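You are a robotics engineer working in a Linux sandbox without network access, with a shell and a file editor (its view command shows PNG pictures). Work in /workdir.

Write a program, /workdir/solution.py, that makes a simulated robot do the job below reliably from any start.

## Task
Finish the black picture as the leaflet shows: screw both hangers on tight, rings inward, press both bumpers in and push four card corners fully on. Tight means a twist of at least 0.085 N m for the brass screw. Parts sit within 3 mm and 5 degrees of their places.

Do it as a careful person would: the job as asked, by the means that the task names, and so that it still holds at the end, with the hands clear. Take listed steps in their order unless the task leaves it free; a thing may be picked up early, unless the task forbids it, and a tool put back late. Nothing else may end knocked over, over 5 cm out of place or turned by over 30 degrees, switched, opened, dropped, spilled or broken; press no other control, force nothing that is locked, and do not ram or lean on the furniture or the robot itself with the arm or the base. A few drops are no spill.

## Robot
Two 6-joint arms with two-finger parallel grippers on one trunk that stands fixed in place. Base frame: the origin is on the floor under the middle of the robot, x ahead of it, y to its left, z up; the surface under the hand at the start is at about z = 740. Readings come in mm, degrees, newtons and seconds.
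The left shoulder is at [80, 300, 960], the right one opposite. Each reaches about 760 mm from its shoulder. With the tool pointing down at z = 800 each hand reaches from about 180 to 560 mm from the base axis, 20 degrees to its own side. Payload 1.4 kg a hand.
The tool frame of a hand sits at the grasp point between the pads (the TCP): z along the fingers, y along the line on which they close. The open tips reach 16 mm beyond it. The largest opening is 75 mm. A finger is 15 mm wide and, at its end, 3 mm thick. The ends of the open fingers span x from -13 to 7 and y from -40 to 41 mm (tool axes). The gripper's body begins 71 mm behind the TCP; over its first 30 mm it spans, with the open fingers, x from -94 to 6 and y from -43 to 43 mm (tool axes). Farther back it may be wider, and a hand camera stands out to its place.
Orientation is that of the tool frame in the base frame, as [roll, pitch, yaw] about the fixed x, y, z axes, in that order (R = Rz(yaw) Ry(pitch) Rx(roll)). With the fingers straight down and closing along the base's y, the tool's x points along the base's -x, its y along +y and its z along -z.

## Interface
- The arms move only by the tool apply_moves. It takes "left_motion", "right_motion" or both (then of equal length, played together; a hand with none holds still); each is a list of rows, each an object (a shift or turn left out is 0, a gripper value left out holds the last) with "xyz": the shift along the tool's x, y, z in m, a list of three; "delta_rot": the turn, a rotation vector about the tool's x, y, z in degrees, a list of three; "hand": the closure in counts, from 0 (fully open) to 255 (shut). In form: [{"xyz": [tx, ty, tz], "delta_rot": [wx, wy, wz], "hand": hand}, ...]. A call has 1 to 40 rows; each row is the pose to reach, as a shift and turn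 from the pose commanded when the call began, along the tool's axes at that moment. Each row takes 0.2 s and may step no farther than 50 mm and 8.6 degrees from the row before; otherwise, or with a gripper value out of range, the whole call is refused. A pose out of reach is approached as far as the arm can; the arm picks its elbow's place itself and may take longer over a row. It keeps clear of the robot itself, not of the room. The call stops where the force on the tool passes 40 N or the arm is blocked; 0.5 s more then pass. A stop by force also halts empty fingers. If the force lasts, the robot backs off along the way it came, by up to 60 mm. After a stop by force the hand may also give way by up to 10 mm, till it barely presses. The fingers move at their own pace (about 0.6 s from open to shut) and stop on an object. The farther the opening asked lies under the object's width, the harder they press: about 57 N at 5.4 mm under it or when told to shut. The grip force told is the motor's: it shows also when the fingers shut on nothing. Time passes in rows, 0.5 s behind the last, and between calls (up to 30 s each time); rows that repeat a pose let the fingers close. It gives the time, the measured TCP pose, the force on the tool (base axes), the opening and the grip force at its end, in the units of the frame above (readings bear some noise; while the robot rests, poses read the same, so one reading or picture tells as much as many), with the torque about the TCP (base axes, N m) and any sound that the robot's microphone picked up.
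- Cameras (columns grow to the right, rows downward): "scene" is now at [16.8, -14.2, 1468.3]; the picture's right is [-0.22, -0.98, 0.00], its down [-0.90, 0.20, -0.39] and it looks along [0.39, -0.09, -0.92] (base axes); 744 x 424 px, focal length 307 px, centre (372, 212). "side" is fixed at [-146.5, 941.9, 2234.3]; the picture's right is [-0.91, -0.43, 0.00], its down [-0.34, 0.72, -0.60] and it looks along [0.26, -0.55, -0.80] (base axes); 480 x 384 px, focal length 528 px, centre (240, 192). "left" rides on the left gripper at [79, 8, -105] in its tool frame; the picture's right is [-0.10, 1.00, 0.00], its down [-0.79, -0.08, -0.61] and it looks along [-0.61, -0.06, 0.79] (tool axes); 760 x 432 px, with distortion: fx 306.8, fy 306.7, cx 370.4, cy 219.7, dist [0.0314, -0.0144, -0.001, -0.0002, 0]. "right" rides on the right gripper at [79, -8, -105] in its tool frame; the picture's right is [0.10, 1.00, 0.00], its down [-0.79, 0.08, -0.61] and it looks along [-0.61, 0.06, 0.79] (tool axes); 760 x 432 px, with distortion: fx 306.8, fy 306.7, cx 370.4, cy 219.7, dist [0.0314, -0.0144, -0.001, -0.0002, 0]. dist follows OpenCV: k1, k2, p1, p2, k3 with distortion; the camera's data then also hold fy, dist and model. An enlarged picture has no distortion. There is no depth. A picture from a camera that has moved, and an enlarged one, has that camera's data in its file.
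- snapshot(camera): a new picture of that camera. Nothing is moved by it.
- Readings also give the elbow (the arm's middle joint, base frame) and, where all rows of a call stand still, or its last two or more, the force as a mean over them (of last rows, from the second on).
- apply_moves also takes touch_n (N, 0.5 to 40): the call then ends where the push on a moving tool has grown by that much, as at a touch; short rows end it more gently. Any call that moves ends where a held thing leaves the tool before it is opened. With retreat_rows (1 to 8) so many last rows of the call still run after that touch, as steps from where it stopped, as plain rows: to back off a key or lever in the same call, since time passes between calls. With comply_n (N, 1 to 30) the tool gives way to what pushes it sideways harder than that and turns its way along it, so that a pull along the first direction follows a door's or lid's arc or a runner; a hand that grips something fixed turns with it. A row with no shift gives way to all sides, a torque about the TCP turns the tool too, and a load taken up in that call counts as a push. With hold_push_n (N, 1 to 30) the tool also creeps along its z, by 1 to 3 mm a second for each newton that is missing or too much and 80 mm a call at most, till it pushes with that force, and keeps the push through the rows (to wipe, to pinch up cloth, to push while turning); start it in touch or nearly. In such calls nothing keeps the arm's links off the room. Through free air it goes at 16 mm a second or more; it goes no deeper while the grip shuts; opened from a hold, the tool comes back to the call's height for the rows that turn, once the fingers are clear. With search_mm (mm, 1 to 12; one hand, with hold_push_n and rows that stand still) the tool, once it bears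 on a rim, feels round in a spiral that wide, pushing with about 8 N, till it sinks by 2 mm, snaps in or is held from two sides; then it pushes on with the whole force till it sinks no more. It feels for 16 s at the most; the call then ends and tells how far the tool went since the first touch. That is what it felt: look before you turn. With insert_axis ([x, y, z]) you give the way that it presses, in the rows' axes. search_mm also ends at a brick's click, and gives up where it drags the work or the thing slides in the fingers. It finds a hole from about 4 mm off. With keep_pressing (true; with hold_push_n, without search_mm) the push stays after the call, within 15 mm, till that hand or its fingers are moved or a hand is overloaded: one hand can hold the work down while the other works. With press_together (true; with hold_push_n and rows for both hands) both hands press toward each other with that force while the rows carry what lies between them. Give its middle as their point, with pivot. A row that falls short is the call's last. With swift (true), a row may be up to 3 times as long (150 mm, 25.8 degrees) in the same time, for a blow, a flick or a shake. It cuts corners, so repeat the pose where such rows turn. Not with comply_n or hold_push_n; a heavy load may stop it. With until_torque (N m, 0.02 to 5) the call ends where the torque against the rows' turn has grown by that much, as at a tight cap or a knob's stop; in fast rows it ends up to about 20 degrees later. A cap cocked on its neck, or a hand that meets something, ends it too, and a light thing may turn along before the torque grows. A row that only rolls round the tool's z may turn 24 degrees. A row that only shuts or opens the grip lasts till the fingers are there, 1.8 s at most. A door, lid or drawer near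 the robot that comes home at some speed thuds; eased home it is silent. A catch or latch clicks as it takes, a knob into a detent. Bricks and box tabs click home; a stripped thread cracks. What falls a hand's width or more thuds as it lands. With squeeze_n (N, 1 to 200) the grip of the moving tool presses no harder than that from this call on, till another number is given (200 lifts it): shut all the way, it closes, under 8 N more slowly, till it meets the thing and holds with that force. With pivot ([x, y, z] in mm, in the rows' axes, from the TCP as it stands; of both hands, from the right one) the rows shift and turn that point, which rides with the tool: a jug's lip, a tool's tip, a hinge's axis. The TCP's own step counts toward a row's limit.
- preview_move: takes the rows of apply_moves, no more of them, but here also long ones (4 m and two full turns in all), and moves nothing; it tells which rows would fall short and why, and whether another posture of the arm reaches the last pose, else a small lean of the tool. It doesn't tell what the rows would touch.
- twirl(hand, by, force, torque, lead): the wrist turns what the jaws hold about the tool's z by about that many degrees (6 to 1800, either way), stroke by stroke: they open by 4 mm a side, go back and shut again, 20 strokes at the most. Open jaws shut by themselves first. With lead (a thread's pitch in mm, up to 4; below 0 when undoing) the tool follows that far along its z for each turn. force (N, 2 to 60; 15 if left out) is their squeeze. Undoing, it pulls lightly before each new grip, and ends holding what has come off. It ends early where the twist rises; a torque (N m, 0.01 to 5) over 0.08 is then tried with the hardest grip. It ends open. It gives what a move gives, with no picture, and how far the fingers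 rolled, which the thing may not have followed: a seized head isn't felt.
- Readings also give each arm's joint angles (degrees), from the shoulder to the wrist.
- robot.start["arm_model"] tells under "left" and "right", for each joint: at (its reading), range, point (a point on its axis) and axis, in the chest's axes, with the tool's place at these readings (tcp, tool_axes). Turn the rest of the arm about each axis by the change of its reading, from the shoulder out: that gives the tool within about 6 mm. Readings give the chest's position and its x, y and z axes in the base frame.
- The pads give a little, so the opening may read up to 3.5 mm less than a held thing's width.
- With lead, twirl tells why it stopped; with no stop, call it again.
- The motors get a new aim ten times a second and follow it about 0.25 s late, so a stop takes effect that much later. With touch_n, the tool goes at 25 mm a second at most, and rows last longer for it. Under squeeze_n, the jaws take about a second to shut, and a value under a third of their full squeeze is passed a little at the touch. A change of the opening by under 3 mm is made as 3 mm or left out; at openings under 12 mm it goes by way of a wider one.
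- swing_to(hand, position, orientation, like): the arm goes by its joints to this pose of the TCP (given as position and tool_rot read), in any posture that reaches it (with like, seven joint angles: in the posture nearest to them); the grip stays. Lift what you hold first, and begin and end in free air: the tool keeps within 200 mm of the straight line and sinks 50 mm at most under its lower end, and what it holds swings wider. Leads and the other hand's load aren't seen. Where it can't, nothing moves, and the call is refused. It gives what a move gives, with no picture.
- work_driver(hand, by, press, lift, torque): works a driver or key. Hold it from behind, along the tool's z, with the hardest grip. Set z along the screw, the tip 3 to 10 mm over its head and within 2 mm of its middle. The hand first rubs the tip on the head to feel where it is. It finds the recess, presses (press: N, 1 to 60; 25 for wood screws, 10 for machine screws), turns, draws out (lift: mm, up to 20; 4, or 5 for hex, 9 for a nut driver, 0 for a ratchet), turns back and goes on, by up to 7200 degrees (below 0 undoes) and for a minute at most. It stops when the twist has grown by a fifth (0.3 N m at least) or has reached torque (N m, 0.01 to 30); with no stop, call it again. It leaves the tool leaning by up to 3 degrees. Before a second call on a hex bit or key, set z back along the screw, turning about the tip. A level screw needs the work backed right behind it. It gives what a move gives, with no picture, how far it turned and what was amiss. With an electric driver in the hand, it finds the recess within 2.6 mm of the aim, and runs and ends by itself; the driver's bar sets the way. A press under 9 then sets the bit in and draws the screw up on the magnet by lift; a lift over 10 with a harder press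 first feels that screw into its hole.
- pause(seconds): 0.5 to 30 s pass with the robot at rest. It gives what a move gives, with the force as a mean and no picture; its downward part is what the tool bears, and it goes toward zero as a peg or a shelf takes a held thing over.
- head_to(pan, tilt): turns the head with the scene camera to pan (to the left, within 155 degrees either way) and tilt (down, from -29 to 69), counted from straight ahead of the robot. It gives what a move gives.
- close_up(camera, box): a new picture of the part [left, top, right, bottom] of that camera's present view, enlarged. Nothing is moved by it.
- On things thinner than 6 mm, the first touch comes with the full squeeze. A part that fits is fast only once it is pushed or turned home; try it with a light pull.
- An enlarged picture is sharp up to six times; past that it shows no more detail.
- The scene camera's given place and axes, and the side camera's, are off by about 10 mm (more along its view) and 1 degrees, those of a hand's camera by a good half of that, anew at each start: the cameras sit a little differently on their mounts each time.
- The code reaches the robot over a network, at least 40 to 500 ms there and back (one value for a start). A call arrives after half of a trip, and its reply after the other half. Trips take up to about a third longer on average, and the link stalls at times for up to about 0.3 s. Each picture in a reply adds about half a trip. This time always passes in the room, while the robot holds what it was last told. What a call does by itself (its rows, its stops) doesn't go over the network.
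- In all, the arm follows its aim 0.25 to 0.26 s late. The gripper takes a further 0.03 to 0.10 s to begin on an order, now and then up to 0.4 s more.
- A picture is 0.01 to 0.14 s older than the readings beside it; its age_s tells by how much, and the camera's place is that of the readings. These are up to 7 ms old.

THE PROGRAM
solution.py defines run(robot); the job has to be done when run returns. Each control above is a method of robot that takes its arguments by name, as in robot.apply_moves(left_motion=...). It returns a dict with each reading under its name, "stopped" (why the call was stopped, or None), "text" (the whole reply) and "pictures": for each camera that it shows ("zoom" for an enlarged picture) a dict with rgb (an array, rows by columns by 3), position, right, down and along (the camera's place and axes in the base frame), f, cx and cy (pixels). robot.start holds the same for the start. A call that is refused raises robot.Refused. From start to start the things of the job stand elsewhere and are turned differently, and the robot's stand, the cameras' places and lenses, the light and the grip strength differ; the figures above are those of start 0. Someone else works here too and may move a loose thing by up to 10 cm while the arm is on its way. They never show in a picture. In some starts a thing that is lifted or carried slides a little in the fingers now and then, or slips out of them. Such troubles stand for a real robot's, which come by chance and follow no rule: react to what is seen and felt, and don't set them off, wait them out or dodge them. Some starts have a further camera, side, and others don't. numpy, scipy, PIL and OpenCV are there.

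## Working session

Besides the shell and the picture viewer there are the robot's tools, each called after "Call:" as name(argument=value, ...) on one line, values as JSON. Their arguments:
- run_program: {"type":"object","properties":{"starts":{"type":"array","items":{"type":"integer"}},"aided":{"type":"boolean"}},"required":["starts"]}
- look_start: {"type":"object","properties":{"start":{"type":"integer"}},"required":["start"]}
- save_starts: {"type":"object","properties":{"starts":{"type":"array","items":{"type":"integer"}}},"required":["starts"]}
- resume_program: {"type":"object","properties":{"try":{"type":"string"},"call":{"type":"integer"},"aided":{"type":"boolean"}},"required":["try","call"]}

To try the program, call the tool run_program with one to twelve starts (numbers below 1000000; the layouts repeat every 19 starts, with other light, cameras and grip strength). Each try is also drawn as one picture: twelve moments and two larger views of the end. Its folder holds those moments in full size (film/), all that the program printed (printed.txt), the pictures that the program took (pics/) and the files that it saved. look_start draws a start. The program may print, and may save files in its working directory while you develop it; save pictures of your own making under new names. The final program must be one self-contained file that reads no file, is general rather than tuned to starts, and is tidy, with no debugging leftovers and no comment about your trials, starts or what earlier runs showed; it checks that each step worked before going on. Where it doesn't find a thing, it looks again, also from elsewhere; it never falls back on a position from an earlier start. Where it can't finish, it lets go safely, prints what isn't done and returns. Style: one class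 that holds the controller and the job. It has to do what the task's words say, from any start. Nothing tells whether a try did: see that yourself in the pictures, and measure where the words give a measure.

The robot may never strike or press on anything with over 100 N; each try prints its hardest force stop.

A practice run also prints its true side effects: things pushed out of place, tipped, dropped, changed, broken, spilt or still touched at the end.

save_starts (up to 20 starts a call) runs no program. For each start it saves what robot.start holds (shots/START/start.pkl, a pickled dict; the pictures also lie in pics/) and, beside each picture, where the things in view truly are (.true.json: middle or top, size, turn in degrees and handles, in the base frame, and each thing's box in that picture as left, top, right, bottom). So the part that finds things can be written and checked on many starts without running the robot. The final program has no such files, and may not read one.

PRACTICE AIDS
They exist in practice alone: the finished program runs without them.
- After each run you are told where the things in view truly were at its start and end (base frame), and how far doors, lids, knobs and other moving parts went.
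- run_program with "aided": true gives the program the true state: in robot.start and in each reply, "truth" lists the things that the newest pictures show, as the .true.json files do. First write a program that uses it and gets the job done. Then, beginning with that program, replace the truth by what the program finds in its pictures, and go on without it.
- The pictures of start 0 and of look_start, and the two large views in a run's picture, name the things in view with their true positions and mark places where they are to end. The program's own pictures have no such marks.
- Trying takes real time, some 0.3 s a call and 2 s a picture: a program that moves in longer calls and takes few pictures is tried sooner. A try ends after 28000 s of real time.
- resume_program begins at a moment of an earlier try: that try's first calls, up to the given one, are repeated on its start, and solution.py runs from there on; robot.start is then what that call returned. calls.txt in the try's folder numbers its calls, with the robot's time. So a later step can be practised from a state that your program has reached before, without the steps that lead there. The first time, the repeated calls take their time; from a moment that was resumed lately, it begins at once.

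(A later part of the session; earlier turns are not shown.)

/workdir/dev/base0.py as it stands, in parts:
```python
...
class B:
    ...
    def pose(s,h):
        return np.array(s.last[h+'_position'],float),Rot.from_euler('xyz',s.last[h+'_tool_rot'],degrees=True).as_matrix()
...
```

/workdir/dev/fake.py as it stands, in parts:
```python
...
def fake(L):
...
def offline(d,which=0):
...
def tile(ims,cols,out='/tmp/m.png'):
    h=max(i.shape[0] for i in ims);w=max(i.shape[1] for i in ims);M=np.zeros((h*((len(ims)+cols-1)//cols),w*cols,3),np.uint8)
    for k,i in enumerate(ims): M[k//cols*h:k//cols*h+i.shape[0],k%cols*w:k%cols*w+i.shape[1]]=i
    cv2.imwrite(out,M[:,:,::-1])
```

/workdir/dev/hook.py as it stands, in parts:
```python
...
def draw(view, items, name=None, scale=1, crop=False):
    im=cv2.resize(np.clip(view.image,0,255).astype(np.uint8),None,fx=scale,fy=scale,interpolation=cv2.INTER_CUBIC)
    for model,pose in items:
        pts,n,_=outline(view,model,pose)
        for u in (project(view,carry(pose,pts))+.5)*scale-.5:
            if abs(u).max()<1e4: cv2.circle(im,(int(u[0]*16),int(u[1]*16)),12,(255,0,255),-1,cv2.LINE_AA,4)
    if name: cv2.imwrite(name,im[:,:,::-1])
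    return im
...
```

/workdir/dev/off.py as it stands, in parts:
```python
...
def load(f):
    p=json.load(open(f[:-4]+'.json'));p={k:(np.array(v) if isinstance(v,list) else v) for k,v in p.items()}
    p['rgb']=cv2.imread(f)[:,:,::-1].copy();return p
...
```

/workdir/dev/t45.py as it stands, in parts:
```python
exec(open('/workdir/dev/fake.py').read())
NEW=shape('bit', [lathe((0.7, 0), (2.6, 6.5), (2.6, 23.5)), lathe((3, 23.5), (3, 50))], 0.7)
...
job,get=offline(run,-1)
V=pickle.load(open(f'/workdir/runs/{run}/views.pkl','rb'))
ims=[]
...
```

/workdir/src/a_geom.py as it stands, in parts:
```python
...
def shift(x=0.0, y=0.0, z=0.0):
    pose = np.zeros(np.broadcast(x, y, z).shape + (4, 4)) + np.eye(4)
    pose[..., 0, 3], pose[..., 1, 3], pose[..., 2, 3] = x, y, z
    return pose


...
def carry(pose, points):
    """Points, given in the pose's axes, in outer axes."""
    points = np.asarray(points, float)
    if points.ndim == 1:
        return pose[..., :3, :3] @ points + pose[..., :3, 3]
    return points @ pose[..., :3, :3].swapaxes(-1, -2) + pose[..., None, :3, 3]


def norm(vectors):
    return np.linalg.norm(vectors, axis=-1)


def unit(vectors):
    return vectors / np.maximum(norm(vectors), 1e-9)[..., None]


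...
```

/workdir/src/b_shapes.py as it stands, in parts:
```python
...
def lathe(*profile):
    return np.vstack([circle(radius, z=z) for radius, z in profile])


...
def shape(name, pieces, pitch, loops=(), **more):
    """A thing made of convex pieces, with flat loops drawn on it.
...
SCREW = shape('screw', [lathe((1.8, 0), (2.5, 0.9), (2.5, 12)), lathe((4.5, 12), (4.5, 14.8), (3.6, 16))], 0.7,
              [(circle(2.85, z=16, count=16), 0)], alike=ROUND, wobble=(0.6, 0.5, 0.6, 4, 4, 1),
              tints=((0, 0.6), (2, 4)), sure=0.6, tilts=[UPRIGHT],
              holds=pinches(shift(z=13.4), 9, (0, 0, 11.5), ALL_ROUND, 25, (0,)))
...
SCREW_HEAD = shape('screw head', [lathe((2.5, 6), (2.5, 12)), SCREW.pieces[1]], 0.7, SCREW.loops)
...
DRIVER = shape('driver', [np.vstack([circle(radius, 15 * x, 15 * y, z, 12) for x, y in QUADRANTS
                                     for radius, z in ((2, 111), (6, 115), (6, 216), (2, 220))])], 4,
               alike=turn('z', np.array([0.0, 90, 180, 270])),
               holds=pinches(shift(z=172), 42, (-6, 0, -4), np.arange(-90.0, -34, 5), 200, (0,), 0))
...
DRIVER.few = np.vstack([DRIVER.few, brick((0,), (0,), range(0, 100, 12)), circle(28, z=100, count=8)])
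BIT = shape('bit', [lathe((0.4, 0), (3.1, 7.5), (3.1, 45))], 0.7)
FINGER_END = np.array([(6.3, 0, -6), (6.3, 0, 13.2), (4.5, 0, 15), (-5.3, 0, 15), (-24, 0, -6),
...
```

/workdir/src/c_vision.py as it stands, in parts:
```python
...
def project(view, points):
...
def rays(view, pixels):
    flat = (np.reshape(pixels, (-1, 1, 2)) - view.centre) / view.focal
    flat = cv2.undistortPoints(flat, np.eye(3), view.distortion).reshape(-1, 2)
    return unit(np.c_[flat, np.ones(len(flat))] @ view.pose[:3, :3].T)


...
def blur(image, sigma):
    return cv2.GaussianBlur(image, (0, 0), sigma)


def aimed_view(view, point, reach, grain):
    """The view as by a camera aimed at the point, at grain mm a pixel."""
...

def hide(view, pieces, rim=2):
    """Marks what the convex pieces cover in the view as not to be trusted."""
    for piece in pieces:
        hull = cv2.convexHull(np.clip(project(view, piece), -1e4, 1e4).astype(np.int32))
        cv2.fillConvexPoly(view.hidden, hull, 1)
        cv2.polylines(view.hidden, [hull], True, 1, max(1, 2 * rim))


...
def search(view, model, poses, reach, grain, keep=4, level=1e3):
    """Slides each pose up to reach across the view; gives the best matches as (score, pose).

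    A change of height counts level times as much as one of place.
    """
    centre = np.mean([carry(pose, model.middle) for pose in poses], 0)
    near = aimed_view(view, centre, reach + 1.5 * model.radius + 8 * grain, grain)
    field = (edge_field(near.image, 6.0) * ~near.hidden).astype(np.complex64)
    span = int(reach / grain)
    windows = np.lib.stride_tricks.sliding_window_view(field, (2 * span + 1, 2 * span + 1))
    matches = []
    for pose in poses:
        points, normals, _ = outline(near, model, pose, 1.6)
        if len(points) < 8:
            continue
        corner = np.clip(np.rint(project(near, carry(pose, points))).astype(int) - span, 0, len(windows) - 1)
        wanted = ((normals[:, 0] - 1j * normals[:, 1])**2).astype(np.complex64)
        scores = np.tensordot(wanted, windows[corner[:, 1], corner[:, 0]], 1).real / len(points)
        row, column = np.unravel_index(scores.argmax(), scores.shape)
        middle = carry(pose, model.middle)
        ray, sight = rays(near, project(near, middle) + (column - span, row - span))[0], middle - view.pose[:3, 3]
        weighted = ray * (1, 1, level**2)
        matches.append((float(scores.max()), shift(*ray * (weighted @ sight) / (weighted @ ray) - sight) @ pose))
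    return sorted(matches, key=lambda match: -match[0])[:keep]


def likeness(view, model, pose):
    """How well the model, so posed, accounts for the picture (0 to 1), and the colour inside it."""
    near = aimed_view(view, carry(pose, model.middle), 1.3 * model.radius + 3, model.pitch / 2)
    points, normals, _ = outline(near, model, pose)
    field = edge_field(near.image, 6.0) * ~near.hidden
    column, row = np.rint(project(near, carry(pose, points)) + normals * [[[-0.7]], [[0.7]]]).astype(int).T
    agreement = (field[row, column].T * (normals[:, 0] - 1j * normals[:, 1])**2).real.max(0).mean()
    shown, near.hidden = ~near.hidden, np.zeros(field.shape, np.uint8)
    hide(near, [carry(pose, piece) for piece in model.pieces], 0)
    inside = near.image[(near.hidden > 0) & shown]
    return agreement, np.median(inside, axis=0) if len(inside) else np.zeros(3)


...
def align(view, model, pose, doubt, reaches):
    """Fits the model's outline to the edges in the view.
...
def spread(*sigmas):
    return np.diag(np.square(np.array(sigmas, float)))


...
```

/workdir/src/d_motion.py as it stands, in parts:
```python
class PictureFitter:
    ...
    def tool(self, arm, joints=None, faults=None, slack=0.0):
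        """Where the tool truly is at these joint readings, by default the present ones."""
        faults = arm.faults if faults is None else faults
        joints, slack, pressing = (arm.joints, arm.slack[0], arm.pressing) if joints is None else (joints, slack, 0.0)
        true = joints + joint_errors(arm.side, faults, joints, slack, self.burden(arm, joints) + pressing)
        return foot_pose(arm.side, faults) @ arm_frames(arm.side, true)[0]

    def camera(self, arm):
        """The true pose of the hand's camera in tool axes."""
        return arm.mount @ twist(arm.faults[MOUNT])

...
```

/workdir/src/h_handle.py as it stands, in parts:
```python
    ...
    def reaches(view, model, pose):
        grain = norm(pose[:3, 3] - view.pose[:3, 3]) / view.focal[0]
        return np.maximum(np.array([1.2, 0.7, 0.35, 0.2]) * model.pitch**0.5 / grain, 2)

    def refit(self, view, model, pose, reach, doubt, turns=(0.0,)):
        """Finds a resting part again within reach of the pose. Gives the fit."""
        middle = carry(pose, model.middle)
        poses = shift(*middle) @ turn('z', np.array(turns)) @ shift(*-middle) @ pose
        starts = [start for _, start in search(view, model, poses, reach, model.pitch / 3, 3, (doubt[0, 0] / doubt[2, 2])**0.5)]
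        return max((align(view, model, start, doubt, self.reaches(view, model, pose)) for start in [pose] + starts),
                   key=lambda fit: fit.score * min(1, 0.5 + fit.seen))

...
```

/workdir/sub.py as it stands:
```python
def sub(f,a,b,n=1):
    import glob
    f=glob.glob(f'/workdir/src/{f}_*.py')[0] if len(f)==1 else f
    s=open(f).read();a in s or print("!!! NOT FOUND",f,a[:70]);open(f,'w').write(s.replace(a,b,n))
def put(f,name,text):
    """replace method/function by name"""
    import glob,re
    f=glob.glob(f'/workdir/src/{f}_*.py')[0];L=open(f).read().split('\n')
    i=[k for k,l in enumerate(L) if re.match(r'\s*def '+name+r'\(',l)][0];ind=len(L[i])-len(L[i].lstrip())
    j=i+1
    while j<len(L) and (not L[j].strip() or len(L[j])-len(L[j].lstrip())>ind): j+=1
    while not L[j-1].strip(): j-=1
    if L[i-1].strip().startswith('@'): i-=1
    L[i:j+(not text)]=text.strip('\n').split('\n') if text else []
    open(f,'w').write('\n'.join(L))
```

View /tmp/m.png

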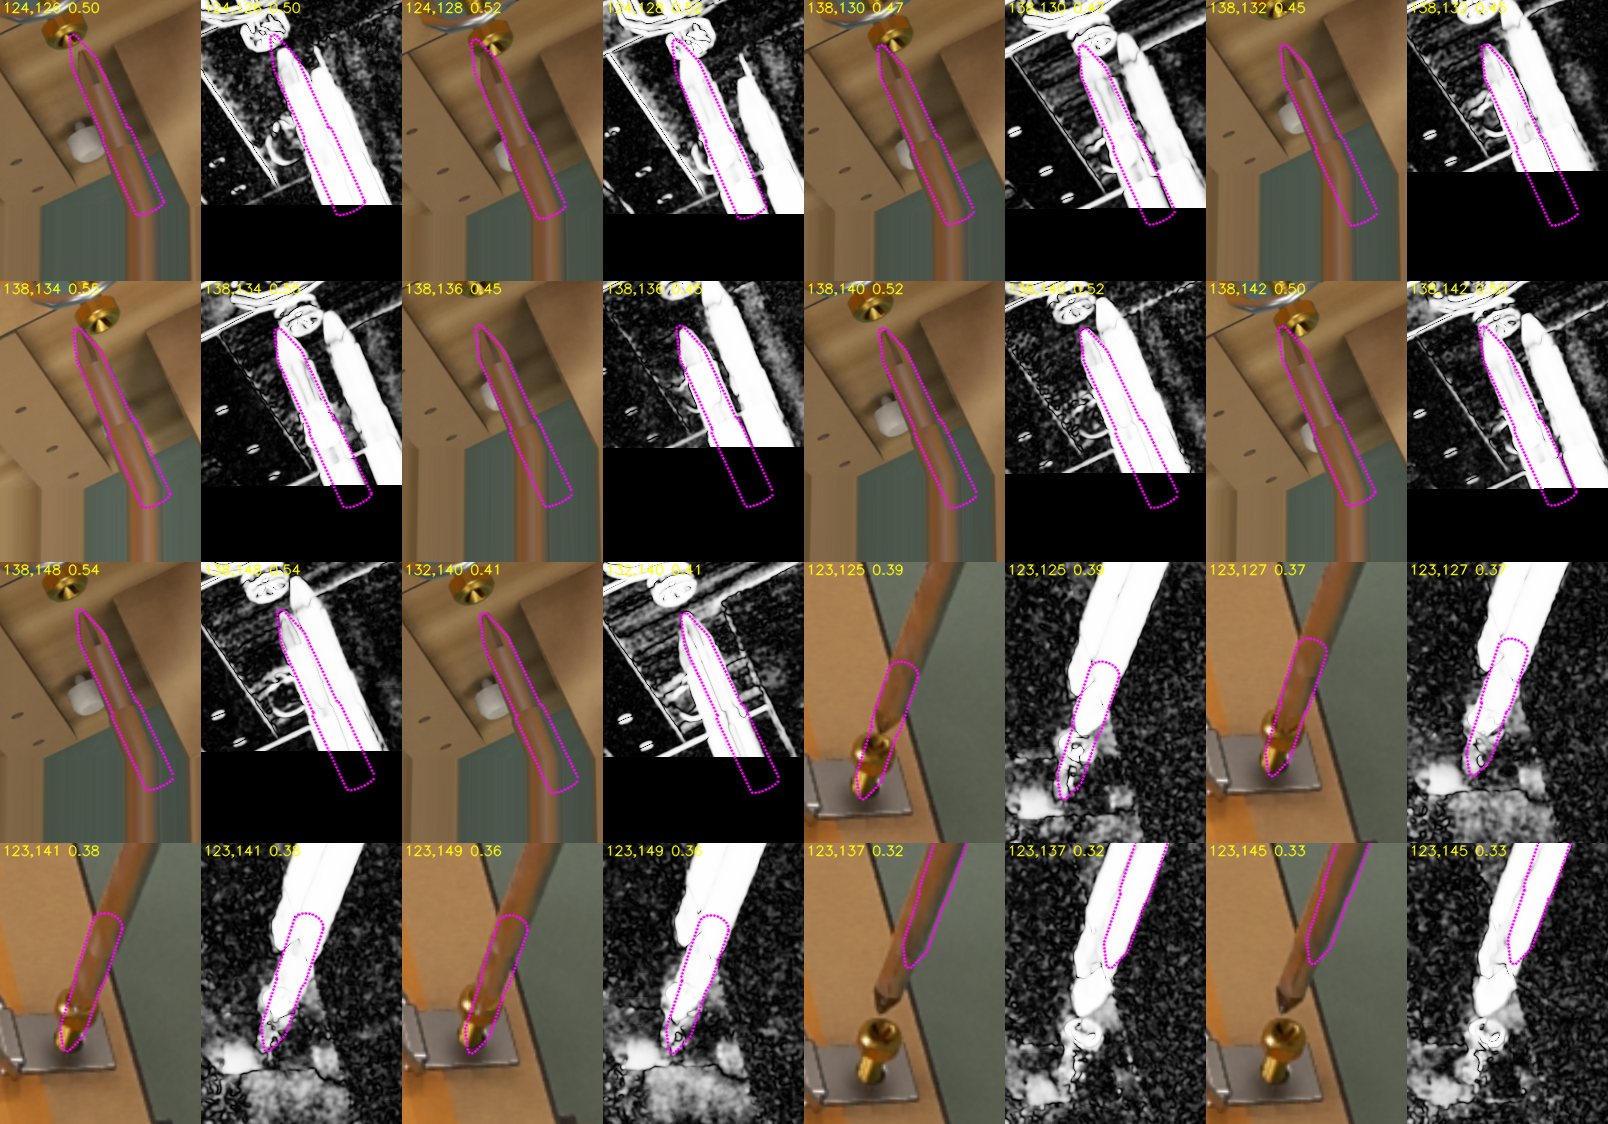

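```bash
cd /workdir; grep -n -B7 -A3 "blocked" runs/040_start7/out.txt | cut -c1-200 | sed 's/  */ /g'; echo; grep -h "   tip" runs/03[5-9]_*/out.txt runs/040_*/out.txt | python3 -c "
import sys,re,numpy as np
S=[]
for l in sys.stdin:
    m=re.search(r'sight \[(.*?)\] \[(.*?)\]',l)
    if m:
        s=np.array(m[1].split(),float);q=eval(m[2])
        if s[2]<-.74 and s[0]>.4 and abs(s[1])<.4: S.append(q)
S=np.array(S);print(len(S),np.percentile(S,[2,10,50],axis=0))"
```

```text
189- tip [-3.74 2.86] sight [-0.01 -0.9 -0.44] [0.41, 0.53] v 122
190- set [ 0.17 0.53 -4.34] err [ 0.03 0.32 -2.22 -0. -0.15 -0.11] F [ 1.6 0.7 -1.4] w 42.0 # 267
191- TRUTH driver shaft [36. 85. 13.] None None -0.0 [-0.02, 0.0, 1.0]
192- 5 err [ 2.32 0.32 -0.06 0.29 -0.46 0.02] F [ 0. -0.2 2.4] w 41.8 # 269
193- TRUTH driver shaft [36. 84. 12.] None None 0.0 [-0.02, 0.0, 1.0]
194- 7 err [ 2.22 1.26 -0.02 0.21 -0.4 -0.08] F [-0.2 0.4 1.1] w 41.8 # 270
195- TRUTH driver shaft [35. 84. 12.] None None -88.0 [-0.02, 0.0, 1.0]
196: >> #272 stopped in row 10 (right hand): the arm was blocked; the commanded pose is now the measured one
197- untwist 2 err [ 0.75 -0.14 0.91 -0.05 -0.01 1.41] F [-0.7 -1. -2.3] w 41.8 # 273
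198- TRUTH driver shaft [36. 84. 8.] None None -889.0 [-0.02, 0.0, 1.0]
199- up 12 err [-3.69 -3.18 5.52 -0.57 0.82 1.66] F [-0.8 0.8 -4.1] w 41.8 # 274
--
228- tip [-4.78 -5.03] sight [-0.01 -0.9 -0.43] [0.52, 0.54] v 134
229- set [ 0.3 0.56 -0.83] err [-0.02 0.32 -2.32 0.17 -0.07 -0.12] F [ 1.1 1.1 -2.3] w 41.8 # 310
230- TRUTH driver shaft [36. 85. 10.] None None -888.9 [-0.03, -0.01, 1.0]
231- 5 err [ 1.95 0.17 -0.54 0.07 -0.26 -0.07] F [1. 0.5 2.2] w 41.8 # 312
232- TRUTH driver shaft [36. 84. 8.] None None -918.8 [-0.03, 0.0, 1.0]
233- 7 err [ 2.19 1.1 -0.6 0.16 -0.31 -0.08] F [1.3 0.1 3.9] w 41.8 # 313
234- TRUTH driver shaft [36. 84. 8.] None None -996.3 [-0.03, 0.0, 1.0]
235: >> #315 stopped in row 10 (right hand): the arm was blocked; the commanded pose is now the measured one
236- untwist 2 err [ 0.54 -0.41 1.02 -0.11 0.07 1.6 ] F [ 0.3 0.9 -0.6] w 41.8 # 316
237- TRUTH driver shaft [36. 84. 4.] None None -1751.0 [-0.03, -0.01, 1.0]
238- up 12 err [-3.24 -2.87 5.33 -0.6 0.8 1.77] F [-1.6 -1.4 -4. ] w 41.8 # 317

114 [[0.5626 0.5026]
 [0.63   0.553 ]
 [0.73   0.635 ]]
```

```bash
cd /workdir; cat src/k_job.py src/l_whole.py
```

```text
    # ------------------------------------------------------------ the steps of the job

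    def offset(self, part):
        """The shift and turn of the part from its seat, in the picture's axes."""
        gaps = gap(inverse(self.picture) @ part.pose @ part.model.alike, part.seat)
        return gaps[norm(gaps[:, 3:]).argmin()] * (1, 1, 1, 1, 1, part.model.alike is not ROUND)

    def sits(self, part, distance, angle):
        return part.pose is not None and norm(self.offset(part)[:3]) < distance and norm(self.offset(part)[3:]) < angle

    def in_hole(self, part):
        return self.sits(part, SCREW_TRAVEL + 2, 20) and norm(self.offset(part)[:2]) < 2.5

    def measure(self, arm, part, reach=4, doubt=ON_LEVEL, needed=True):
        """Places a part on the picture anew with the hand's camera. Gives the picture's pose as this arm finds it."""
        picture = self.see_picture(arm)
        fit = self.see_part(arm, part, picture @ inverse(self.picture) @ part.pose, reach, doubt)
        if fit.score > 0.42:
            part.pose = self.picture @ inverse(picture) @ fit.pose
        elif needed:
            self.lose(part)
        print('   OFFSET', part.name, self.offset(part), end=''); true_offset(self, part) or print()  # DEV
        return picture

    def draw_picture(self, cradle):
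        """Slides the cradle a little nearer by its post where the picture's upper corners are hard to reach."""
        entries, costs = corner_entries()
        reach = min(max((self.hold_ease(arm, part, self.picture @ part.seat @ entries, CORNER.holds)[0].max(1) * (1 - costs)).max()
                        for arm in self.arms) for part in self.parts if part.model is CORNER)
        distance, way = CRADLE_TRAVEL - norm((self.picture - cradle.pose)[:3, 3]), -self.picture[:3, 0]
        if reach > 0.4 or distance < 12:
            return
        distances = np.arange(distance, 10, -7)
        distance, move = max(zip(distances, self.best_moves(cradle, [self.picture], [0], self.picture @ shift(-distances))),
                             key=lambda choice: choice[0] * min(choice[1].merit, 0.4))
        self.require(move.merit > 0, 'the cradle is out of reach')
        arm, pad, force, gone = move.arm, np.array([0, 0, 10.0]), 4, 0.0
        print('draw', arm.name, move.hold.pitch, round(move.merit, 2), round(reach, 2), '#', self.robot.n, self.robot.clock); tell(self, 'cradle', 'black')  # DEV
        self.approach(arm, [self.backed(move.tools[0], 30)], move.hold.opening)
        tool = self.see_picture(arm) @ inverse(move.hold.grip)
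        self.glide(arm, self.backed(tool, 25), tool)
        self.settle(arm, tool, pad, 0.8)
        self.set_jaws(arm, 0)
        gripped = abs(arm.opening - move.hold.width) < 4
        while gripped and gone < distance - 1 and force < 16:
            self.push(arm, shift(*way * min(gone + 5, distance)) @ tool, pad, way * force, 5)
            before, gone = gone, (carry(self.tool(arm), pad) - carry(tool, pad)) @ way
            force += 0.8 * (gone - before < 1.5)
        tool = self.tool(arm)
        self.push(arm, tool, pad, (0, 0, 0))
        self.set_jaws(arm, move.hold.opening + 10)
        self.glide(arm, shift(*way * 4) @ self.backed(tool, 30))
        self.park(arm)
        self.place_picture(shift(*way * gone) @ self.picture)
        self.require(self.track_picture(20) and gone > distance / 2, 'the cradle did not slide')
        tell(self, 'cradle', 'black')  # DEV

    def lay_hanger(self, hanger):
        """Lays the hanger over its hole."""
        move = self.bring(hanger, [hanger.seat])
        arm = move.arm
        self.hover(move)
        self.gauge(arm, hanger.seat, (1, 1 / 2))
        for _ in range(3):
            tool = self.tool_with(arm, shift(z=-0.2) @ self.see_picture(arm) @ hanger.seat)
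            error = gap(self.tool(arm) @ arm.grip, tool @ arm.grip)
            print('   slid', error, '#', self.robot.n)  # DEV
            if norm(error[:2]) < 0.55 and abs(error[5]) < 1.5 or norm(error[3:5]) > 8:
                break
            self.settle(arm, tool, arm.grip[:3, 3], 0.4, (1, 1, 0.2))
        self.let_go(arm, self.picture @ hanger.seat)
        self.measure(arm, hanger)

    def stand_screw(self, screw, hanger):
        """Stands the screw in its hole, through the hanger: it is in when its tip gets under the picture's back."""
        move = self.bring(screw, [screw.seat])
        arm, trim = move.arm, np.zeros(2)
        self.hover(move)
        self.measure(arm, hanger)
        besides = shift(np.array([-13.0, 13]), 0, 1) @ screw.seat
        ways = shift(*(self.picture @ (besides - screw.seat))[:, :3, 3].T) @ move.tools[1]
        self.gauge(arm, besides[self.ease(arm, ways, arm.opening, (screw.name,)).argmax()], (1,))
        for rehearsals in [(1, 1 / 2, 1 / 3), (), (1 / 2,)] * 3:
            astray = self.offset(hanger)[:2]
            self.require(norm(astray) < 3.5, 'the hanger has moved')
            aim = astray * max(0.4, 1 - 1 / (norm(astray) + 0.01))
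            miss = self.lower(arm, shift(*aim + trim, 2.4) @ screw.seat, 4.5, rehearsals)[0] - screw.seat[:3, 3]
            print('   tried', miss, 'aim', aim, 'trim', trim, end=''); true_offset(self, screw) or print()  # DEV
            if miss[2] < 0.55 - 0.2 * max(0, norm(miss[:2]) - 0.8):
                self.let_go(arm, self.picture @ screw.seat)
                self.measure(arm, hanger)
                self.measure(arm, screw, 4, spread(1, 1, 0.1, 4, 4, 1))
                return
            trim = np.clip(trim - 0.35 * (miss[:2] - aim), -1.5, 1.5)
            self.glide(arm, shift(z=7) @ self.tool(arm), stride=2.2, learn=0)
            self.measure(arm, hanger, needed=False)
        self.require(False, 'the screw does not find its hole')

    def square_hanger(self, hanger):
        """Turns the hanger straight on its screw by its ring."""
        move = self.best_moves(hanger, [self.picture @ hanger.seat], [0], [hanger.pose], RING_HOLDS)[0]
        self.require(move.merit > 0, "the hanger's ring is out of reach")
        arm, hand = move.arm, inverse(move.hold.grip)
        print('square', hanger.name, arm.name, move.hold.width, move.hold.pitch, round(move.merit, 2), '#', self.robot.n, self.robot.clock)  # DEV
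        self.approach(arm, [self.backed(move.tools[1], 25), self.backed(move.tools[1], 35)], 40)
        picture = self.measure(arm, hanger)
        way = picture @ hanger.seat @ turn('z', np.linspace(self.offset(hanger)[5], 0, 4)) @ hand
        self.glide(arm, self.backed(way[0], 22), way[0], opening=34)
        self.settle(arm, way[0], (0, 0, 10), 0.7, (0.4, 1, 0.4))
        self.set_jaws(arm, 0, 8)
        self.glide(arm, *way[1:], stride=4, learn=0)
        hanger.pose = self.picture @ hanger.seat
        for _ in range(6):
            self.measure(arm, hanger, 4, spread(1, 1, 0.5, 4, 2, 5), False)
            if abs(self.offset(hanger)[5]) < 1.5:
                break
            self.nudge(arm, -hanger.pose[:3, 1] * np.clip(0.25 * self.offset(hanger)[5], -1, 1))
        self.set_jaws(arm, 34)
        self.glide(arm, self.backed(self.tool(arm), 25), stride=16)
        hanger.pose = self.picture @ hanger.seat
        self.measure(arm, hanger)

    def mount_hanger(self, screw):
        """Gets the hanger straight on its place with the screw standing in it."""
        hanger = screw.hanger
        for _ in range(6):
            if self.in_hole(screw) and self.sits(hanger, 2.5, 180):
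                if self.sits(hanger, 2.5, 3):
                    return
                self.square_hanger(hanger)
            elif self.sits(hanger, 1.5, 15):
                self.stand_screw(screw, hanger)
            else:
                self.lay_hanger(hanger)
        self.require(False, 'the hanger does not stay in place')

    def tighten(self, screw):
        if not any(arm.held for arm in self.arms):
            self.mount_hanger(screw)
            self.take_driver()
        self.require(self.in_hole(screw), 'the screw is not in its hole')
        self.drive(next(arm for arm in self.arms if arm.held), screw)

    def best_tool(self, tools, costs, ignore=()):
        """The arm and the index of the way, a row of tool poses, that suits shut fingers best."""
        eases = [self.ease(arm, tools.reshape(-1, 4, 4), 0, ignore).reshape(tools.shape[:2]).min(1) for arm in self.arms]
        side, index = np.unravel_index(np.argmax(np.array(eases) * (1 - costs)), np.shape(eases))
        self.require(eases[side][index] > 0, 'the fingers cannot get there')
        return self.arms[side], index

    def plug_bumper(self, bumper):
        """Puts the bumper's stem into its hole."""
        move = self.bring(bumper, [shift(z=2) @ bumper.seat])
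        arm = move.arm
        self.hover(move)
        for miss in np.vstack([np.zeros((2, 3)), circle(1.8, count=5)]):
            if self.lower(arm, shift(*miss[:2], 6) @ bumper.seat, 5.5, (1, 1 / 2))[0][2] < -2:
                self.let_go(arm, self.picture @ shift(z=2) @ bumper.seat)
                return
        self.require(False, "the bumper's stem does not go in")

    def fit_bumper(self, bumper):
        """Plugs the bumper in and presses it with the fingertips till it snaps."""
        if not self.in_hole(bumper):
            self.plug_bumper(bumper)
        yaw, pitch = (grid.ravel() for grid in np.meshgrid(np.arange(0.0, 360, 15), np.arange(-30.0, 31, 6)))
        tip, top = np.array([0, 0, 15.0]), bumper.seat @ shift(z=15.6)
        stances = turn('z', yaw) @ DOWN @ turn('y', pitch) @ shift(*-tip)
        ways = self.picture @ top @ shift(z=np.array([0.0, 25])) @ stances[:, None]
        efforts = np.min([self.effort(arm, self.joints_for(arm, ways[:, 1])) for arm in self.arms], 0)
        arm, index = self.best_tool(ways, np.abs(pitch) / 60 + efforts / 1000, (bumper.name,))
        print('press', bumper.name, arm.name, yaw[index], pitch[index], '#', self.robot.n, self.robot.clock)  # DEV
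        self.approach(arm, [ways[index, 1]], 0)
        picture = self.measure(arm, bumper, 4, spread(1, 1, 1, 3, 3, 1))
        tool = picture @ top @ stances[index]
        self.glide(arm, shift(z=5) @ tool)
        self.settle(arm, shift(z=4) @ tool, tip, 0.9)
        heard = ''
        for force in (8, 16, 22, 27, 31):
            ran = self.push(arm, shift(z=1.5) @ tool, tip, (0, 0, -force), 4, 1)
            heard += self.reply['text']
            if 'snap' in heard or not ran:
                break
        self.push(arm, shift(z=2) @ tool, tip, (0, 0, 0))
        self.glide(arm, shift(z=25) @ tool)
        bumper.pose = self.picture @ bumper.seat
        if 'snap' not in heard:
            self.measure(arm, bumper, 4, spread(0.3, 0.3, 2, 2, 2, 1))
            self.require(bumper.setbacks and self.sits(bumper, 1.2, 5), 'the bumper did not snap in')
        bumper.tight = True

    def hang_corner(self, corner):
        """Slips the corner partly on: its upper lip first, then the lower one."""
        entries, costs = corner_entries()
        move = self.bring(corner, corner.seat @ entries, costs)
        arm, entry = move.arm, inverse(self.picture) @ move.poses[1]
        depth = carry(inverse(entry) @ corner.seat, (0, 0, CORNER_DEPTH))[2]

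        def stage(picture, reach, height, tilt):
            pose = picture @ entry @ shift(0, 11.5 + height, depth - reach) @ turn('x', -tilt) @ shift(y=-11.5)
            return self.tool_for(CORNER, pose, arm.grip, move.tools[1])

        tilt = max((11, 8, 5, 2), key=lambda tilt: min(3, self.limit_margin(self.joints_for(arm, stage(self.picture, -6, 6, tilt)))))
        self.approach(arm, [stage(self.picture, -10, 14, tilt), stage(self.picture, -6, 8, tilt), stage(self.picture, -6, 8, 0)])
        self.see_held(arm)
        picture = self.see_picture(arm)
        lip = carry(inverse(stage(picture, depth, 0, 0)) @ picture @ entry, (0, 11.5, 0))
        self.glide(arm, stage(picture, -4, 3, tilt), stage(picture, 0.25 * tilt, 2.5, tilt), stride=6)
        self.settle(arm, stage(picture, 0.3 * tilt, 2.5, tilt), lip, 0.9, (1, 1, 1))
        self.glide(arm, stage(picture, 0.3 * tilt, -2, tilt), stride=3, learn=0)
        self.glide(arm, stage(picture, 6, -2, tilt / 2), stage(picture, 11, -1.2, tilt / 5), stride=2, learn=0)
        where(self, arm, stage(picture, 11, -1.2, tilt / 5), lip, f'tilt {tilt} depth {depth:.0f}'); true_offset(self, corner)  # DEV
        self.glide(arm, stage(picture, depth, 0, 0), stride=3, learn=0)
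        self.see_held(arm)
        hung = self.picture @ inverse(picture) @ self.tool(arm) @ arm.grip
        if carry(inverse(hung) @ self.picture @ corner.seat, (0, 0, CORNER_DEPTH))[2] < 11:
            self.glide(arm, stage(picture, -8, 0, 0), stage(picture, -8, 12, 0))
            self.require(False, 'the corner does not go on')
        self.let_go(arm, hung)

    def push_corner(self, corner):
        """Pushes the corner home by its tip, with the back of a finger."""
        yaw, lean, pitch, side = (grid.ravel() for grid in np.meshgrid(
            np.arange(-36.0, 37, 12), (4.0, 15, 26), np.arange(-75.0, 76, 15), (1, -1)))
        pads = np.c_[np.zeros(len(side)), 2.3 * side, np.full(len(side), 12.5)]
        stances = (turn('y', yaw) @ turn('x', 90 + lean) @ turn('z', 90 + 90 * side) @ turn('y', pitch) @ shift(*-pads.T))
        home = corner.seat @ shift(*CORNER_TIP)

        def stops():
            start = carry(inverse(self.picture @ home) @ corner.pose, CORNER_TIP) * (1, 0, 1)
            return shift(*np.array([start + (0, 32, 8), start + (0, 0, 7), start * 0.5, (0, 0, 0)]).T)

        costs = np.abs(yaw) / 120 + np.abs(lean - 15) / 80 + np.abs(pitch) / 400 + 0.1 * corner.setbacks * self.random.random(len(yaw))
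        ways = self.picture @ home @ stops() @ stances[:, None]
        arm, index = self.best_tool(shift(*(self.picture @ home)[:3, 2] * 3) @ ways, costs, (corner.name,))
        print('push', corner.name, arm.name, yaw[index], lean[index], pitch[index], '#', self.robot.n, self.robot.clock)  # DEV
        self.approach(arm, [shift(z=15) @ ways[index, 0], ways[index, 0]], 0)
        picture = self.measure(arm, corner, 10, spread(4, 4, 1, 2, 2, 8))
        way = picture @ home @ stops() @ stances[index]
        self.glide(arm, *way[:2])
        self.glide(arm, *way[2:], stride=3, learn=0)
        for force in (2.5, 5):
            self.push(arm, way[-1], pads[index], -force * (picture @ home)[:3, 2], 3)
        self.glide(arm, picture @ home @ shift(z=8) @ stances[index], shift(z=15) @ way[0])
        corner.pose = self.picture @ corner.seat
        self.park(arm)
        self.track_picture(5)
        self.review(corner)
        print('   OFFSET', corner.name, corner.pose is None or self.offset(corner), end=''); true_offset(self, corner) or print()  # DEV

    def fit_corner(self, corner):
        for _ in range(5):
            if self.sits(corner, 2.6, 3):
                return
            if self.sits(corner, 38, 40) and abs(self.offset(corner)[2]) < 8:
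                self.push_corner(corner)
            else:
                self.hang_corner(corner)
        self.require(False, 'the corner does not go home')

    # ------------------------------------------------------------ the whole job

    def review(self, part, guess=None):
        """Checks with the scene camera that the part is where it is taken or guessed to be, and places it anew."""
        model, pose = part.model, part.pose if guess is None else guess
        middle, poses = carry(pose, model.middle), [pose]
        view = self.mask_parts(self.mask_room(self.look_at(None, middle, model.radius + 10)), part)
        if model is SCREW and norm((pose - self.picture @ part.seat)[:2, 3]) < 2.5:
            model, poses = SCREW_HEAD, self.picture @ part.seat @ shift(z=-np.linspace(0, SCREW_TRAVEL, 7))
        reach, turns = (0.4 * model.radius, np.arange(-30.0, 31, 6)) if len(poses) == 1 else (0.8, (0.0,))
        fit = max((self.refit(view, model, start, reach, ON_LEVEL, turns) for start in poses),
                  key=lambda fit: fit.score - 0.1 * norm((fit.pose - poses[0])[:2, 3]))
        print('   review', part.name, gap(fit.pose, pose), round(fit.score, 2), round(fit.seen, 2), 'v', view.index)  # DEV
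        if fit.seen > 0.45:
            part.pose, part.hint = fit.pose if fit.score > 0.5 else None, middle

    def put_back(self, arm):
        """Empties the hand: what it holds goes back to where it came from."""
        if not self.holding(arm):
            arm.held.pose, arm.held.hint, arm.held, arm.weight = None, self.tool(arm)[:3, 3], None, 0.0
            self.set_jaws(arm, arm.hold.width + 12)
        elif arm.held is self.driver:
            self.stow_driver(arm)
        else:
            if norm((arm.source - self.tool(arm))[:3, 3]) > 15:
                self.approach(arm, [self.backed(arm.source, 25), self.backed(arm.source, 40)])
                self.swoop(arm, arm.source, arm.grip[:3, 3], 7, 1)
            self.glide(arm, shift(z=0.5) @ arm.source, stride=3, learn=0)
            self.let_go(arm, None)

    def recover(self):
        """Puts back what is held, clears the view and finds again what the hands were near."""
        hands = np.array([self.tool(arm)[:3, 3] for arm in self.arms])
        for arm in self.arms:
            if arm.held:
                self.put_back(arm)
        for arm in self.arms:
            if not self.park(arm):
                self.glide(arm, self.backed(self.tool(arm), 30))
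                self.park(arm)
        self.require(self.track_picture(5) or self.track_picture(120), 'the picture is not seen to lie level')
        for part in self.parts:
            if part.pose is not None and not part.tight and norm(hands - part.pose[:3, 3]).min() < 110:
                self.review(part)
            if part.pose is None and norm(part.hint - carry(self.picture @ part.seat, part.model.middle)) < 35:
                self.review(part, self.picture @ part.seat)
        lost = [part for part in self.parts if part.pose is None]
        for group in ([part for part in lost if (part.model is CORNER) == large] for large in (False, True)):
            if group:
                self.scan(group, by_hand=True)

    def attempt(self, step, part, tries=6):
        """Does the step, over again if it goes wrong."""
        for _ in range(tries):
            try:
                if self.upset or part.pose is None:
                    self.recover()
                self.upset = False
                print('STEP', step.__name__, part.name, '#', self.robot.n, self.robot.clock)  # DEV
                return step(part)
            except (RuntimeError, self.robot.Refused) as trouble:
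                print(f'{part.name}: {trouble}')
                trouble_seen(self)  # DEV
                self.upset = True
                part.setbacks += 1

    def list_parts(self):
        """The parts that the leaflet asks for, each with its seat in the picture's axes."""
        seats = [(HANGER, shift(*hole) @ turn('z', -90 * np.sign(hole[1]))) for hole in SCREW_HOLES]
        seats += [(SCREW, shift(*hole, -1)) for hole in SCREW_HOLES] + [(BUMPER, shift(*hole, -6)) for hole in BUMPER_HOLES]
        seats += [(CORNER, corner_seat(quadrant)) for quadrant in sorted(QUADRANTS, reverse=True)]
        for model, seat in seats:
            row = ('upper ' if seat[0, 3] > 0 else 'lower ') * (model is CORNER)
            self.parts.append(Record(name=f'{row}{"left" if seat[1, 3] > 0 else "right"} {model.name}', model=model, seat=seat,
                                     pose=None, hint=self.boards[model is CORNER][:3, 3], setbacks=0, relays=0, tight=False))
        for hanger, screw in zip(self.kind(HANGER), self.kind(SCREW)):
            screw.hanger = hanger

    def kind(self, *models):
        return [part for part in self.parts if part.model in models]

    def done(self, part):
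        return part.tight if part.model in (SCREW, BUMPER) else self.sits(part, 3, 5)

    def inspect(self, part):
        """Looks at the fitted part once more, with the hands clear."""
        for arm in self.arms:
            self.require(not arm.held and self.park(arm), 'the hands are not clear')
        self.review(part)

    def prepare(self):
        """Finds everything, learns the arms' faults and gets the picture within reach."""
        self.require(self.survey(), 'the picture, the boards and the driver are not all found')
        self.list_parts()
        self.scan(self.kind(HANGER, SCREW, BUMPER))
        self.scan(self.kind(CORNER))
        for arm in self.arms[::-1]:
            self.require(self.calibrate(arm), f"the {arm.name} hand's camera does not find the picture")
        checkpoint(self)  # DEV
        self.attempt(self.draw_picture, Record(name='cradle', model=CRADLE, pose=self.picture, setbacks=0), 2)

    def run(self):
        try:
            self.prepare()
        except (RuntimeError, self.robot.Refused) as trouble:
            print(f'Nothing is done: {trouble}.')
            return
        for _ in range(2):
            for step, model in ((self.mount_hanger, SCREW), (self.tighten, SCREW),
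                                (self.fit_bumper, BUMPER), (self.fit_corner, CORNER)):
                for part in self.kind(model):
                    if skipped(self, step, part): continue  # DEV
                    if not self.done(part):
                        self.attempt(step, part)
                self.upset = self.upset or any(arm.held for arm in self.arms)
            for part in self.kind(HANGER, CORNER):
                self.attempt(self.inspect, part, 2)
            undone = [part.name for part in self.parts if not self.done(part)]
            if not undone:
                print('The picture is finished.')
                return
            if STAGES != 'msbc': break  # DEV
        print('Not done:', ', '.join(undone))
```

```bash
cd /workdir; cat > /tmp/e.py <<'E'
exec(open('/workdir/sub.py').read())
sub('c','''def hide(view, pieces, rim=2):
    """Marks what the convex pieces cover in the view as not to be trusted."""
    for piece in pieces:
        hull = cv2.convexHull(np.clip(project(view, piece), -1e4, 1e4).astype(np.int32))
        cv2.fillConvexPoly(view.hidden, hull, 1)
        cv2.polylines(view.hidden, [hull], True, 1, max(1, 2 * rim))
''','''def silhouette(view, pieces, rim=0):
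    """Which pixels the convex pieces cover."""
    mask = np.zeros(view.hidden.shape, np.uint8)
    for piece in pieces:
        hull = cv2.convexHull(np.rint(np.clip(project(view, piece), -1e4, 1e4)).astype(np.int32))
        cv2.fillConvexPoly(mask, hull, 1)
        cv2.polylines(mask, [hull], True, 1, max(1, 2 * rim))
    return mask > 0


def hide(view, pieces, rim=2):
    """Marks what the convex pieces cover in the view as not to be trusted."""
    view.hidden |= silhouette(view, pieces, rim)
''')
sub('c','''    shown, near.hidden = ~near.hidden, np.zeros(field.shape, np.uint8)
    hide(near, [carry(pose, piece) for piece in model.pieces], 0)
    inside = near.image[(near.hidden > 0) & shown]
''','''    inside = near.image[silhouette(near, [carry(pose, piece) for piece in model.pieces]) & ~near.hidden]
''')
sub('c','''        row, column = np.unravel_index(scores.argmax(), scores.shape)
        middle = carry(pose, model.middle)
        ray, sight = rays(near, project(near, middle) + (column - span, row - span))[0], middle - view.pose[:3, 3]
        weighted = ray * (1, 1, level**2)
        matches.append((float(scores.max()), shift(*ray * (weighted @ sight) / (weighted @ ray) - sight) @ pose))
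''','''        peaks = np.argwhere(scores == cv2.dilate(scores, np.ones((9, 9), np.uint8)))
        middle = carry(pose, model.middle)
        for row, column in peaks[np.argsort(-scores[tuple(peaks.T)])[:max(1, keep // len(poses))]]:
            ray, sight = rays(near, project(near, middle) + (column - span, row - span))[0], middle - view.pose[:3, 3]
            weighted = ray * (1, 1, level**2)
            matches.append((float(scores[row, column]), shift(*ray * (weighted @ sight) / (weighted @ ray) - sight) @ pose))
''')
sub('c','''def likeness(''','''def find_moved(views, reckoned, shiny, point, reach, grain=0.2):
    """Finds a thing near the point by what has changed between two views of a still camera.

    Its convex pieces are given as reckoned for each view; what the shiny pieces mirror doesn't count.
    Gives a score and the shift, across the line of sight, to where it truly is.
    """
    before, after = (aimed_view(view, point, 22 + reach, grain) for view in views)
    change = np.log(blur(after.image, 1) + 10) - np.log(blur(before.image, 1) + 10)
    shadows = cv2.medianBlur(np.clip(128.5 + 200 * change, 0, 255).astype(np.uint8), 121)
    change -= (shadows.astype(np.float32) - 128) / 200
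    change = ((change - 0.6 * change.mean(2, keepdims=True))**2).sum(2)
    change = cv2.morphologyEx(change, cv2.MORPH_OPEN, np.ones((5, 5), np.uint8))
    shown = ~(before.hidden | after.hidden | silhouette(after, shiny, 2))
    if shown.mean() < 0.2:
        return 0.0, np.zeros(3)
    change *= shown / (change + THR * np.sqrt(np.prod(np.percentile(change[shown], (70, 99)))) + 1e-4)
    inner = (slice(int(reach / grain), -int(reach / grain)),) * 2
    old, new = (silhouette(after, pieces)[inner] for pieces in reckoned)
    band = silhouette(after, reckoned[0] + reckoned[1], 10)[inner] & ~(old | new)
    template = (old ^ new) / (1 + (old ^ new).sum()) - band / (1 + band.sum())
    _, score, _, place = cv2.minMaxLoc(cv2.matchTemplate(change, template.astype(np.float32), cv2.TM_CCORR))
    return score, after.pose[:3, :2] @ (np.array(place) - inner[0].start) * grain


def likeness(''')
sub('b',"BIT = shape('bit', [lathe((0.4, 0), (3.1, 7.5), (3.1, 45))], 0.7)","BIT = shape('bit', [lathe((0.7, 0), (2.65, 6.5), (2.65, 23.5)), lathe((3.05, 23.5), (3.05, 60))], 0.7)")
E
python3 /tmp/e.py; grep -n "hidden" src/[d-z]*.py; cat > dev/t46.py <<'E'
exec(open('/workdir/dev/fake.py').read())
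run=sys.argv[1];ims=[];THR=float(sys.argv[3])
V=pickle.load(open(f'/workdir/runs/{run}/views.pkl','rb'));MV=pickle.load(open(f'/workdir/runs/{run}/moves.pkl','rb'))
job,get=offline(run,int(sys.argv[2]));arm=[a for a in job.arms if a.held][0];arm.held.model=DRIVER
def bit(i): return job.tool(arm,[m for m in MV if m['call']<=V[i]['call'] and m['side']==arm.side][-1]['j1'])@arm.grip
_mt=cv2.matchTemplate
def mt(a,*r):
    global CH;CH=a;return _mt(a,*r)
cv2.matchTemplate=mt
for pair in sys.argv[4:]:
    i,*js=map(int,pair.split(','))
    for j in js:
        a,b=get(i),get(j)
        sc=min((p for p in job.parts if p.model is SCREW),key=lambda p:norm((job.picture@p.seat-bit(j))[:3,3]));sp=job.picture@sc.seat
        f=job.refit(b,SCREW_HEAD,sp,10,spread(3,3,3,.7,.7,1));P=carry(bit(j),(0,0,12))
        s,step=find_moved([a,b],[[carry(bit(k),p) for p in BIT.pieces] for k in (i,j)],[carry(f.pose,p) for p in SCREW.pieces],P,14)
        g=align(b,BIT,shift(*step)@bit(j),spread(.6,.6,.6,2,2,1),job.reaches(b,BIT,bit(j)))
        sight=unit(sp[:3,3]-b.pose[:3,3]);lv=unit(np.cross(sight,(0,0,1)));A=np.array([lv,np.cross(sight,lv)]);o=(f.pose-sp)[:3,3]
        print(i,j,V[j]['arm'],round(s,2),A@(step-o),'fine',A@((g.pose-bit(j))[:3,3]-o),round(g.score,2),'screw',A@o,round(f.score,2))
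        near=aimed_view(b,P,36,.2)
        for img,p in ((near.image,g.pose),(np.dstack([CH*255]*3),shift(*step)@bit(j))):
            near.image=img;im=draw(near,[(BIT,p)])[60:-60,90:-90].copy();cv2.putText(im,f'{i},{j} {s:.2f}',(2,12),0,.45,(255,255,0),1,cv2.LINE_AA);ims.append(im)
tile(ims,8)
E
for t in 1 3; do python3 dev/t46.py 040_start8 317 $t 124,126,128 138,130,134,140,142 132,140,130 123,125,127,141,149,137,145 135,133,139; done
```

```text
src/e_look.py:61:        view.pose, view.hidden[:] = arm.mount, 0
src/i_find.py:71:        grain = norm(on_level(view, np.array(view.hidden.shape[::-1]) / 2, BOARD_Z) - view.pose[:3, 3])[0] / view.focal[0]
src/i_find.py:72:        field = edge_field(view.image, 5.0) * (view.hidden == 0)
src/i_find.py:75:        peaks = (busy == cv2.dilate(busy, np.ones((int(18 / grain),) * 2))) & (busy > 0.22) & (view.hidden == 0)
124 126 left 0.69 [-6.33  6.05] fine [-6.51  6.08] 0.32 screw [3.15 1.24] 0.59
124 128 left 0.59 [-0.87 -0.32] fine [-1.03 -0.25] 0.38 screw [-2.32  8.93] 0.29
138 130 left 0.57 [-6.09  1.33] fine [-6.22  1.28] 0.36 screw [2.27 8.76] 0.27
138 134 left 0.59 [-6.    5.26] fine [-6.1   5.35] 0.39 screw [2.48 1.43] 0.64
138 140 left 0.65 [-6.25  7.11] fine [-6.23  7.08] 0.31 screw [2.57 1.48] 0.63
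138 142 left 0.59 [-0.99 -0.66] fine [-1.09 -0.5 ] 0.36 screw [-2.47  9.15] 0.25
132 140 left 0.55 [-6.27  6.22] fine [-6.19  6.14] 0.34 screw [2.57 1.48] 0.63
132 130 left 0.6 [-6.32 -3.21] fine [-6.54 -3.13] 0.46 screw [2.27 8.76] 0.27
123 125 None 0.51 [-2.   -0.46] fine [-2.04 -0.63] 0.48 screw [-0.15  0.33] 0.68
123 127 None 0.46 [-1.56 -4.09] fine [-1.62 -4.05] 0.54 screw [-0.14  0.23] 0.53
123 141 None 0.46 [-1.02 -6.45] fine [-1.2 -6.5] 0.56 screw [-0.16  0.31] 0.55
123 149 None 0.48 [-1.03 -6.97] fine [-1.09 -7.03] 0.52 screw [-0.15  0.2 ] 0.51
123 137 None 0.46 [-2.35 -1.31] fine [-2.4  -1.53] 0.51 screw [-0.11  0.23] 0.7
123 145 None 0.45 [-2.22 -1.57] fine [-2.39 -1.65] 0.51 screw [-0.12  0.24] 0.69
135 133 None 0.4 [-1.61 -6.76] fine [-1.64 -6.73] 0.54 screw [-0.14  0.17] 0.45
135 139 None 0.61 [-1.99 -1.76] fine [-2.41 -1.75] 0.53 screw [-0.16  0.36] 0.71
124 126 left 0.63 [-6.07  5.51] fine [-5.98  5.54] 0.33 screw [3.15 1.24] 0.59
124 128 left 0.51 [-0.69 -3.97] fine [-0.81 -4.12] 0.31 screw [-2.32  8.93] 0.29
138 130 left 0.47 [-6.   0.7] fine [-6.08  0.54] 0.37 screw [2.27 8.76] 0.27
138 134 left 0.49 [-5.9   5.53] fine [-6.13  5.61] 0.41 screw [2.48 1.43] 0.64
138 140 left 0.57 [-6.07  7.19] fine [-5.85  7.23] 0.35 screw [2.57 1.48] 0.63
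138 142 left 0.52 [-0.93 -2.62] fine [-1.09 -2.61] 0.33 screw [-2.47  9.15] 0.25
132 140 left 0.48 [-6.19  5.6 ] fine [-6.49  5.36] 0.39 screw [2.57 1.48] 0.63
132 130 left 0.57 [-6.41 -3.03] fine [-6.68 -2.84] 0.52 screw [2.27 8.76] 0.27
123 125 None 0.52 [-2.26 -1.22] fine [-2.41 -1.47] 0.53 screw [-0.15  0.33] 0.68
123 127 None 0.44 [-1.94 -3.97] fine [-2.   -4.01] 0.49 screw [-0.14  0.23] 0.53
123 141 None 0.42 [-1.66 -4.56] fine [-1.66 -4.48] 0.59 screw [-0.16  0.31] 0.55
123 149 None 0.45 [-1.22 -7.54] fine [-1.17 -7.62] 0.54 screw [-0.15  0.2 ] 0.51
123 137 None 0.47 [-2.41 -1.5 ] fine [-2.44 -1.65] 0.51 screw [-0.11  0.23] 0.7
123 145 None 0.45 [-2.28 -1.76] fine [-2.43 -1.77] 0.5 screw [-0.12  0.24] 0.69
135 133 None 0.32 [-1.86 -6.25] fine [-2.25 -6.31] 0.51 screw [-0.14  0.17] 0.45
135 139 None 0.6 [-1.99 -1.76] fine [-2.41 -1.75] 0.53 screw [-0.16  0.36] 0.71
```

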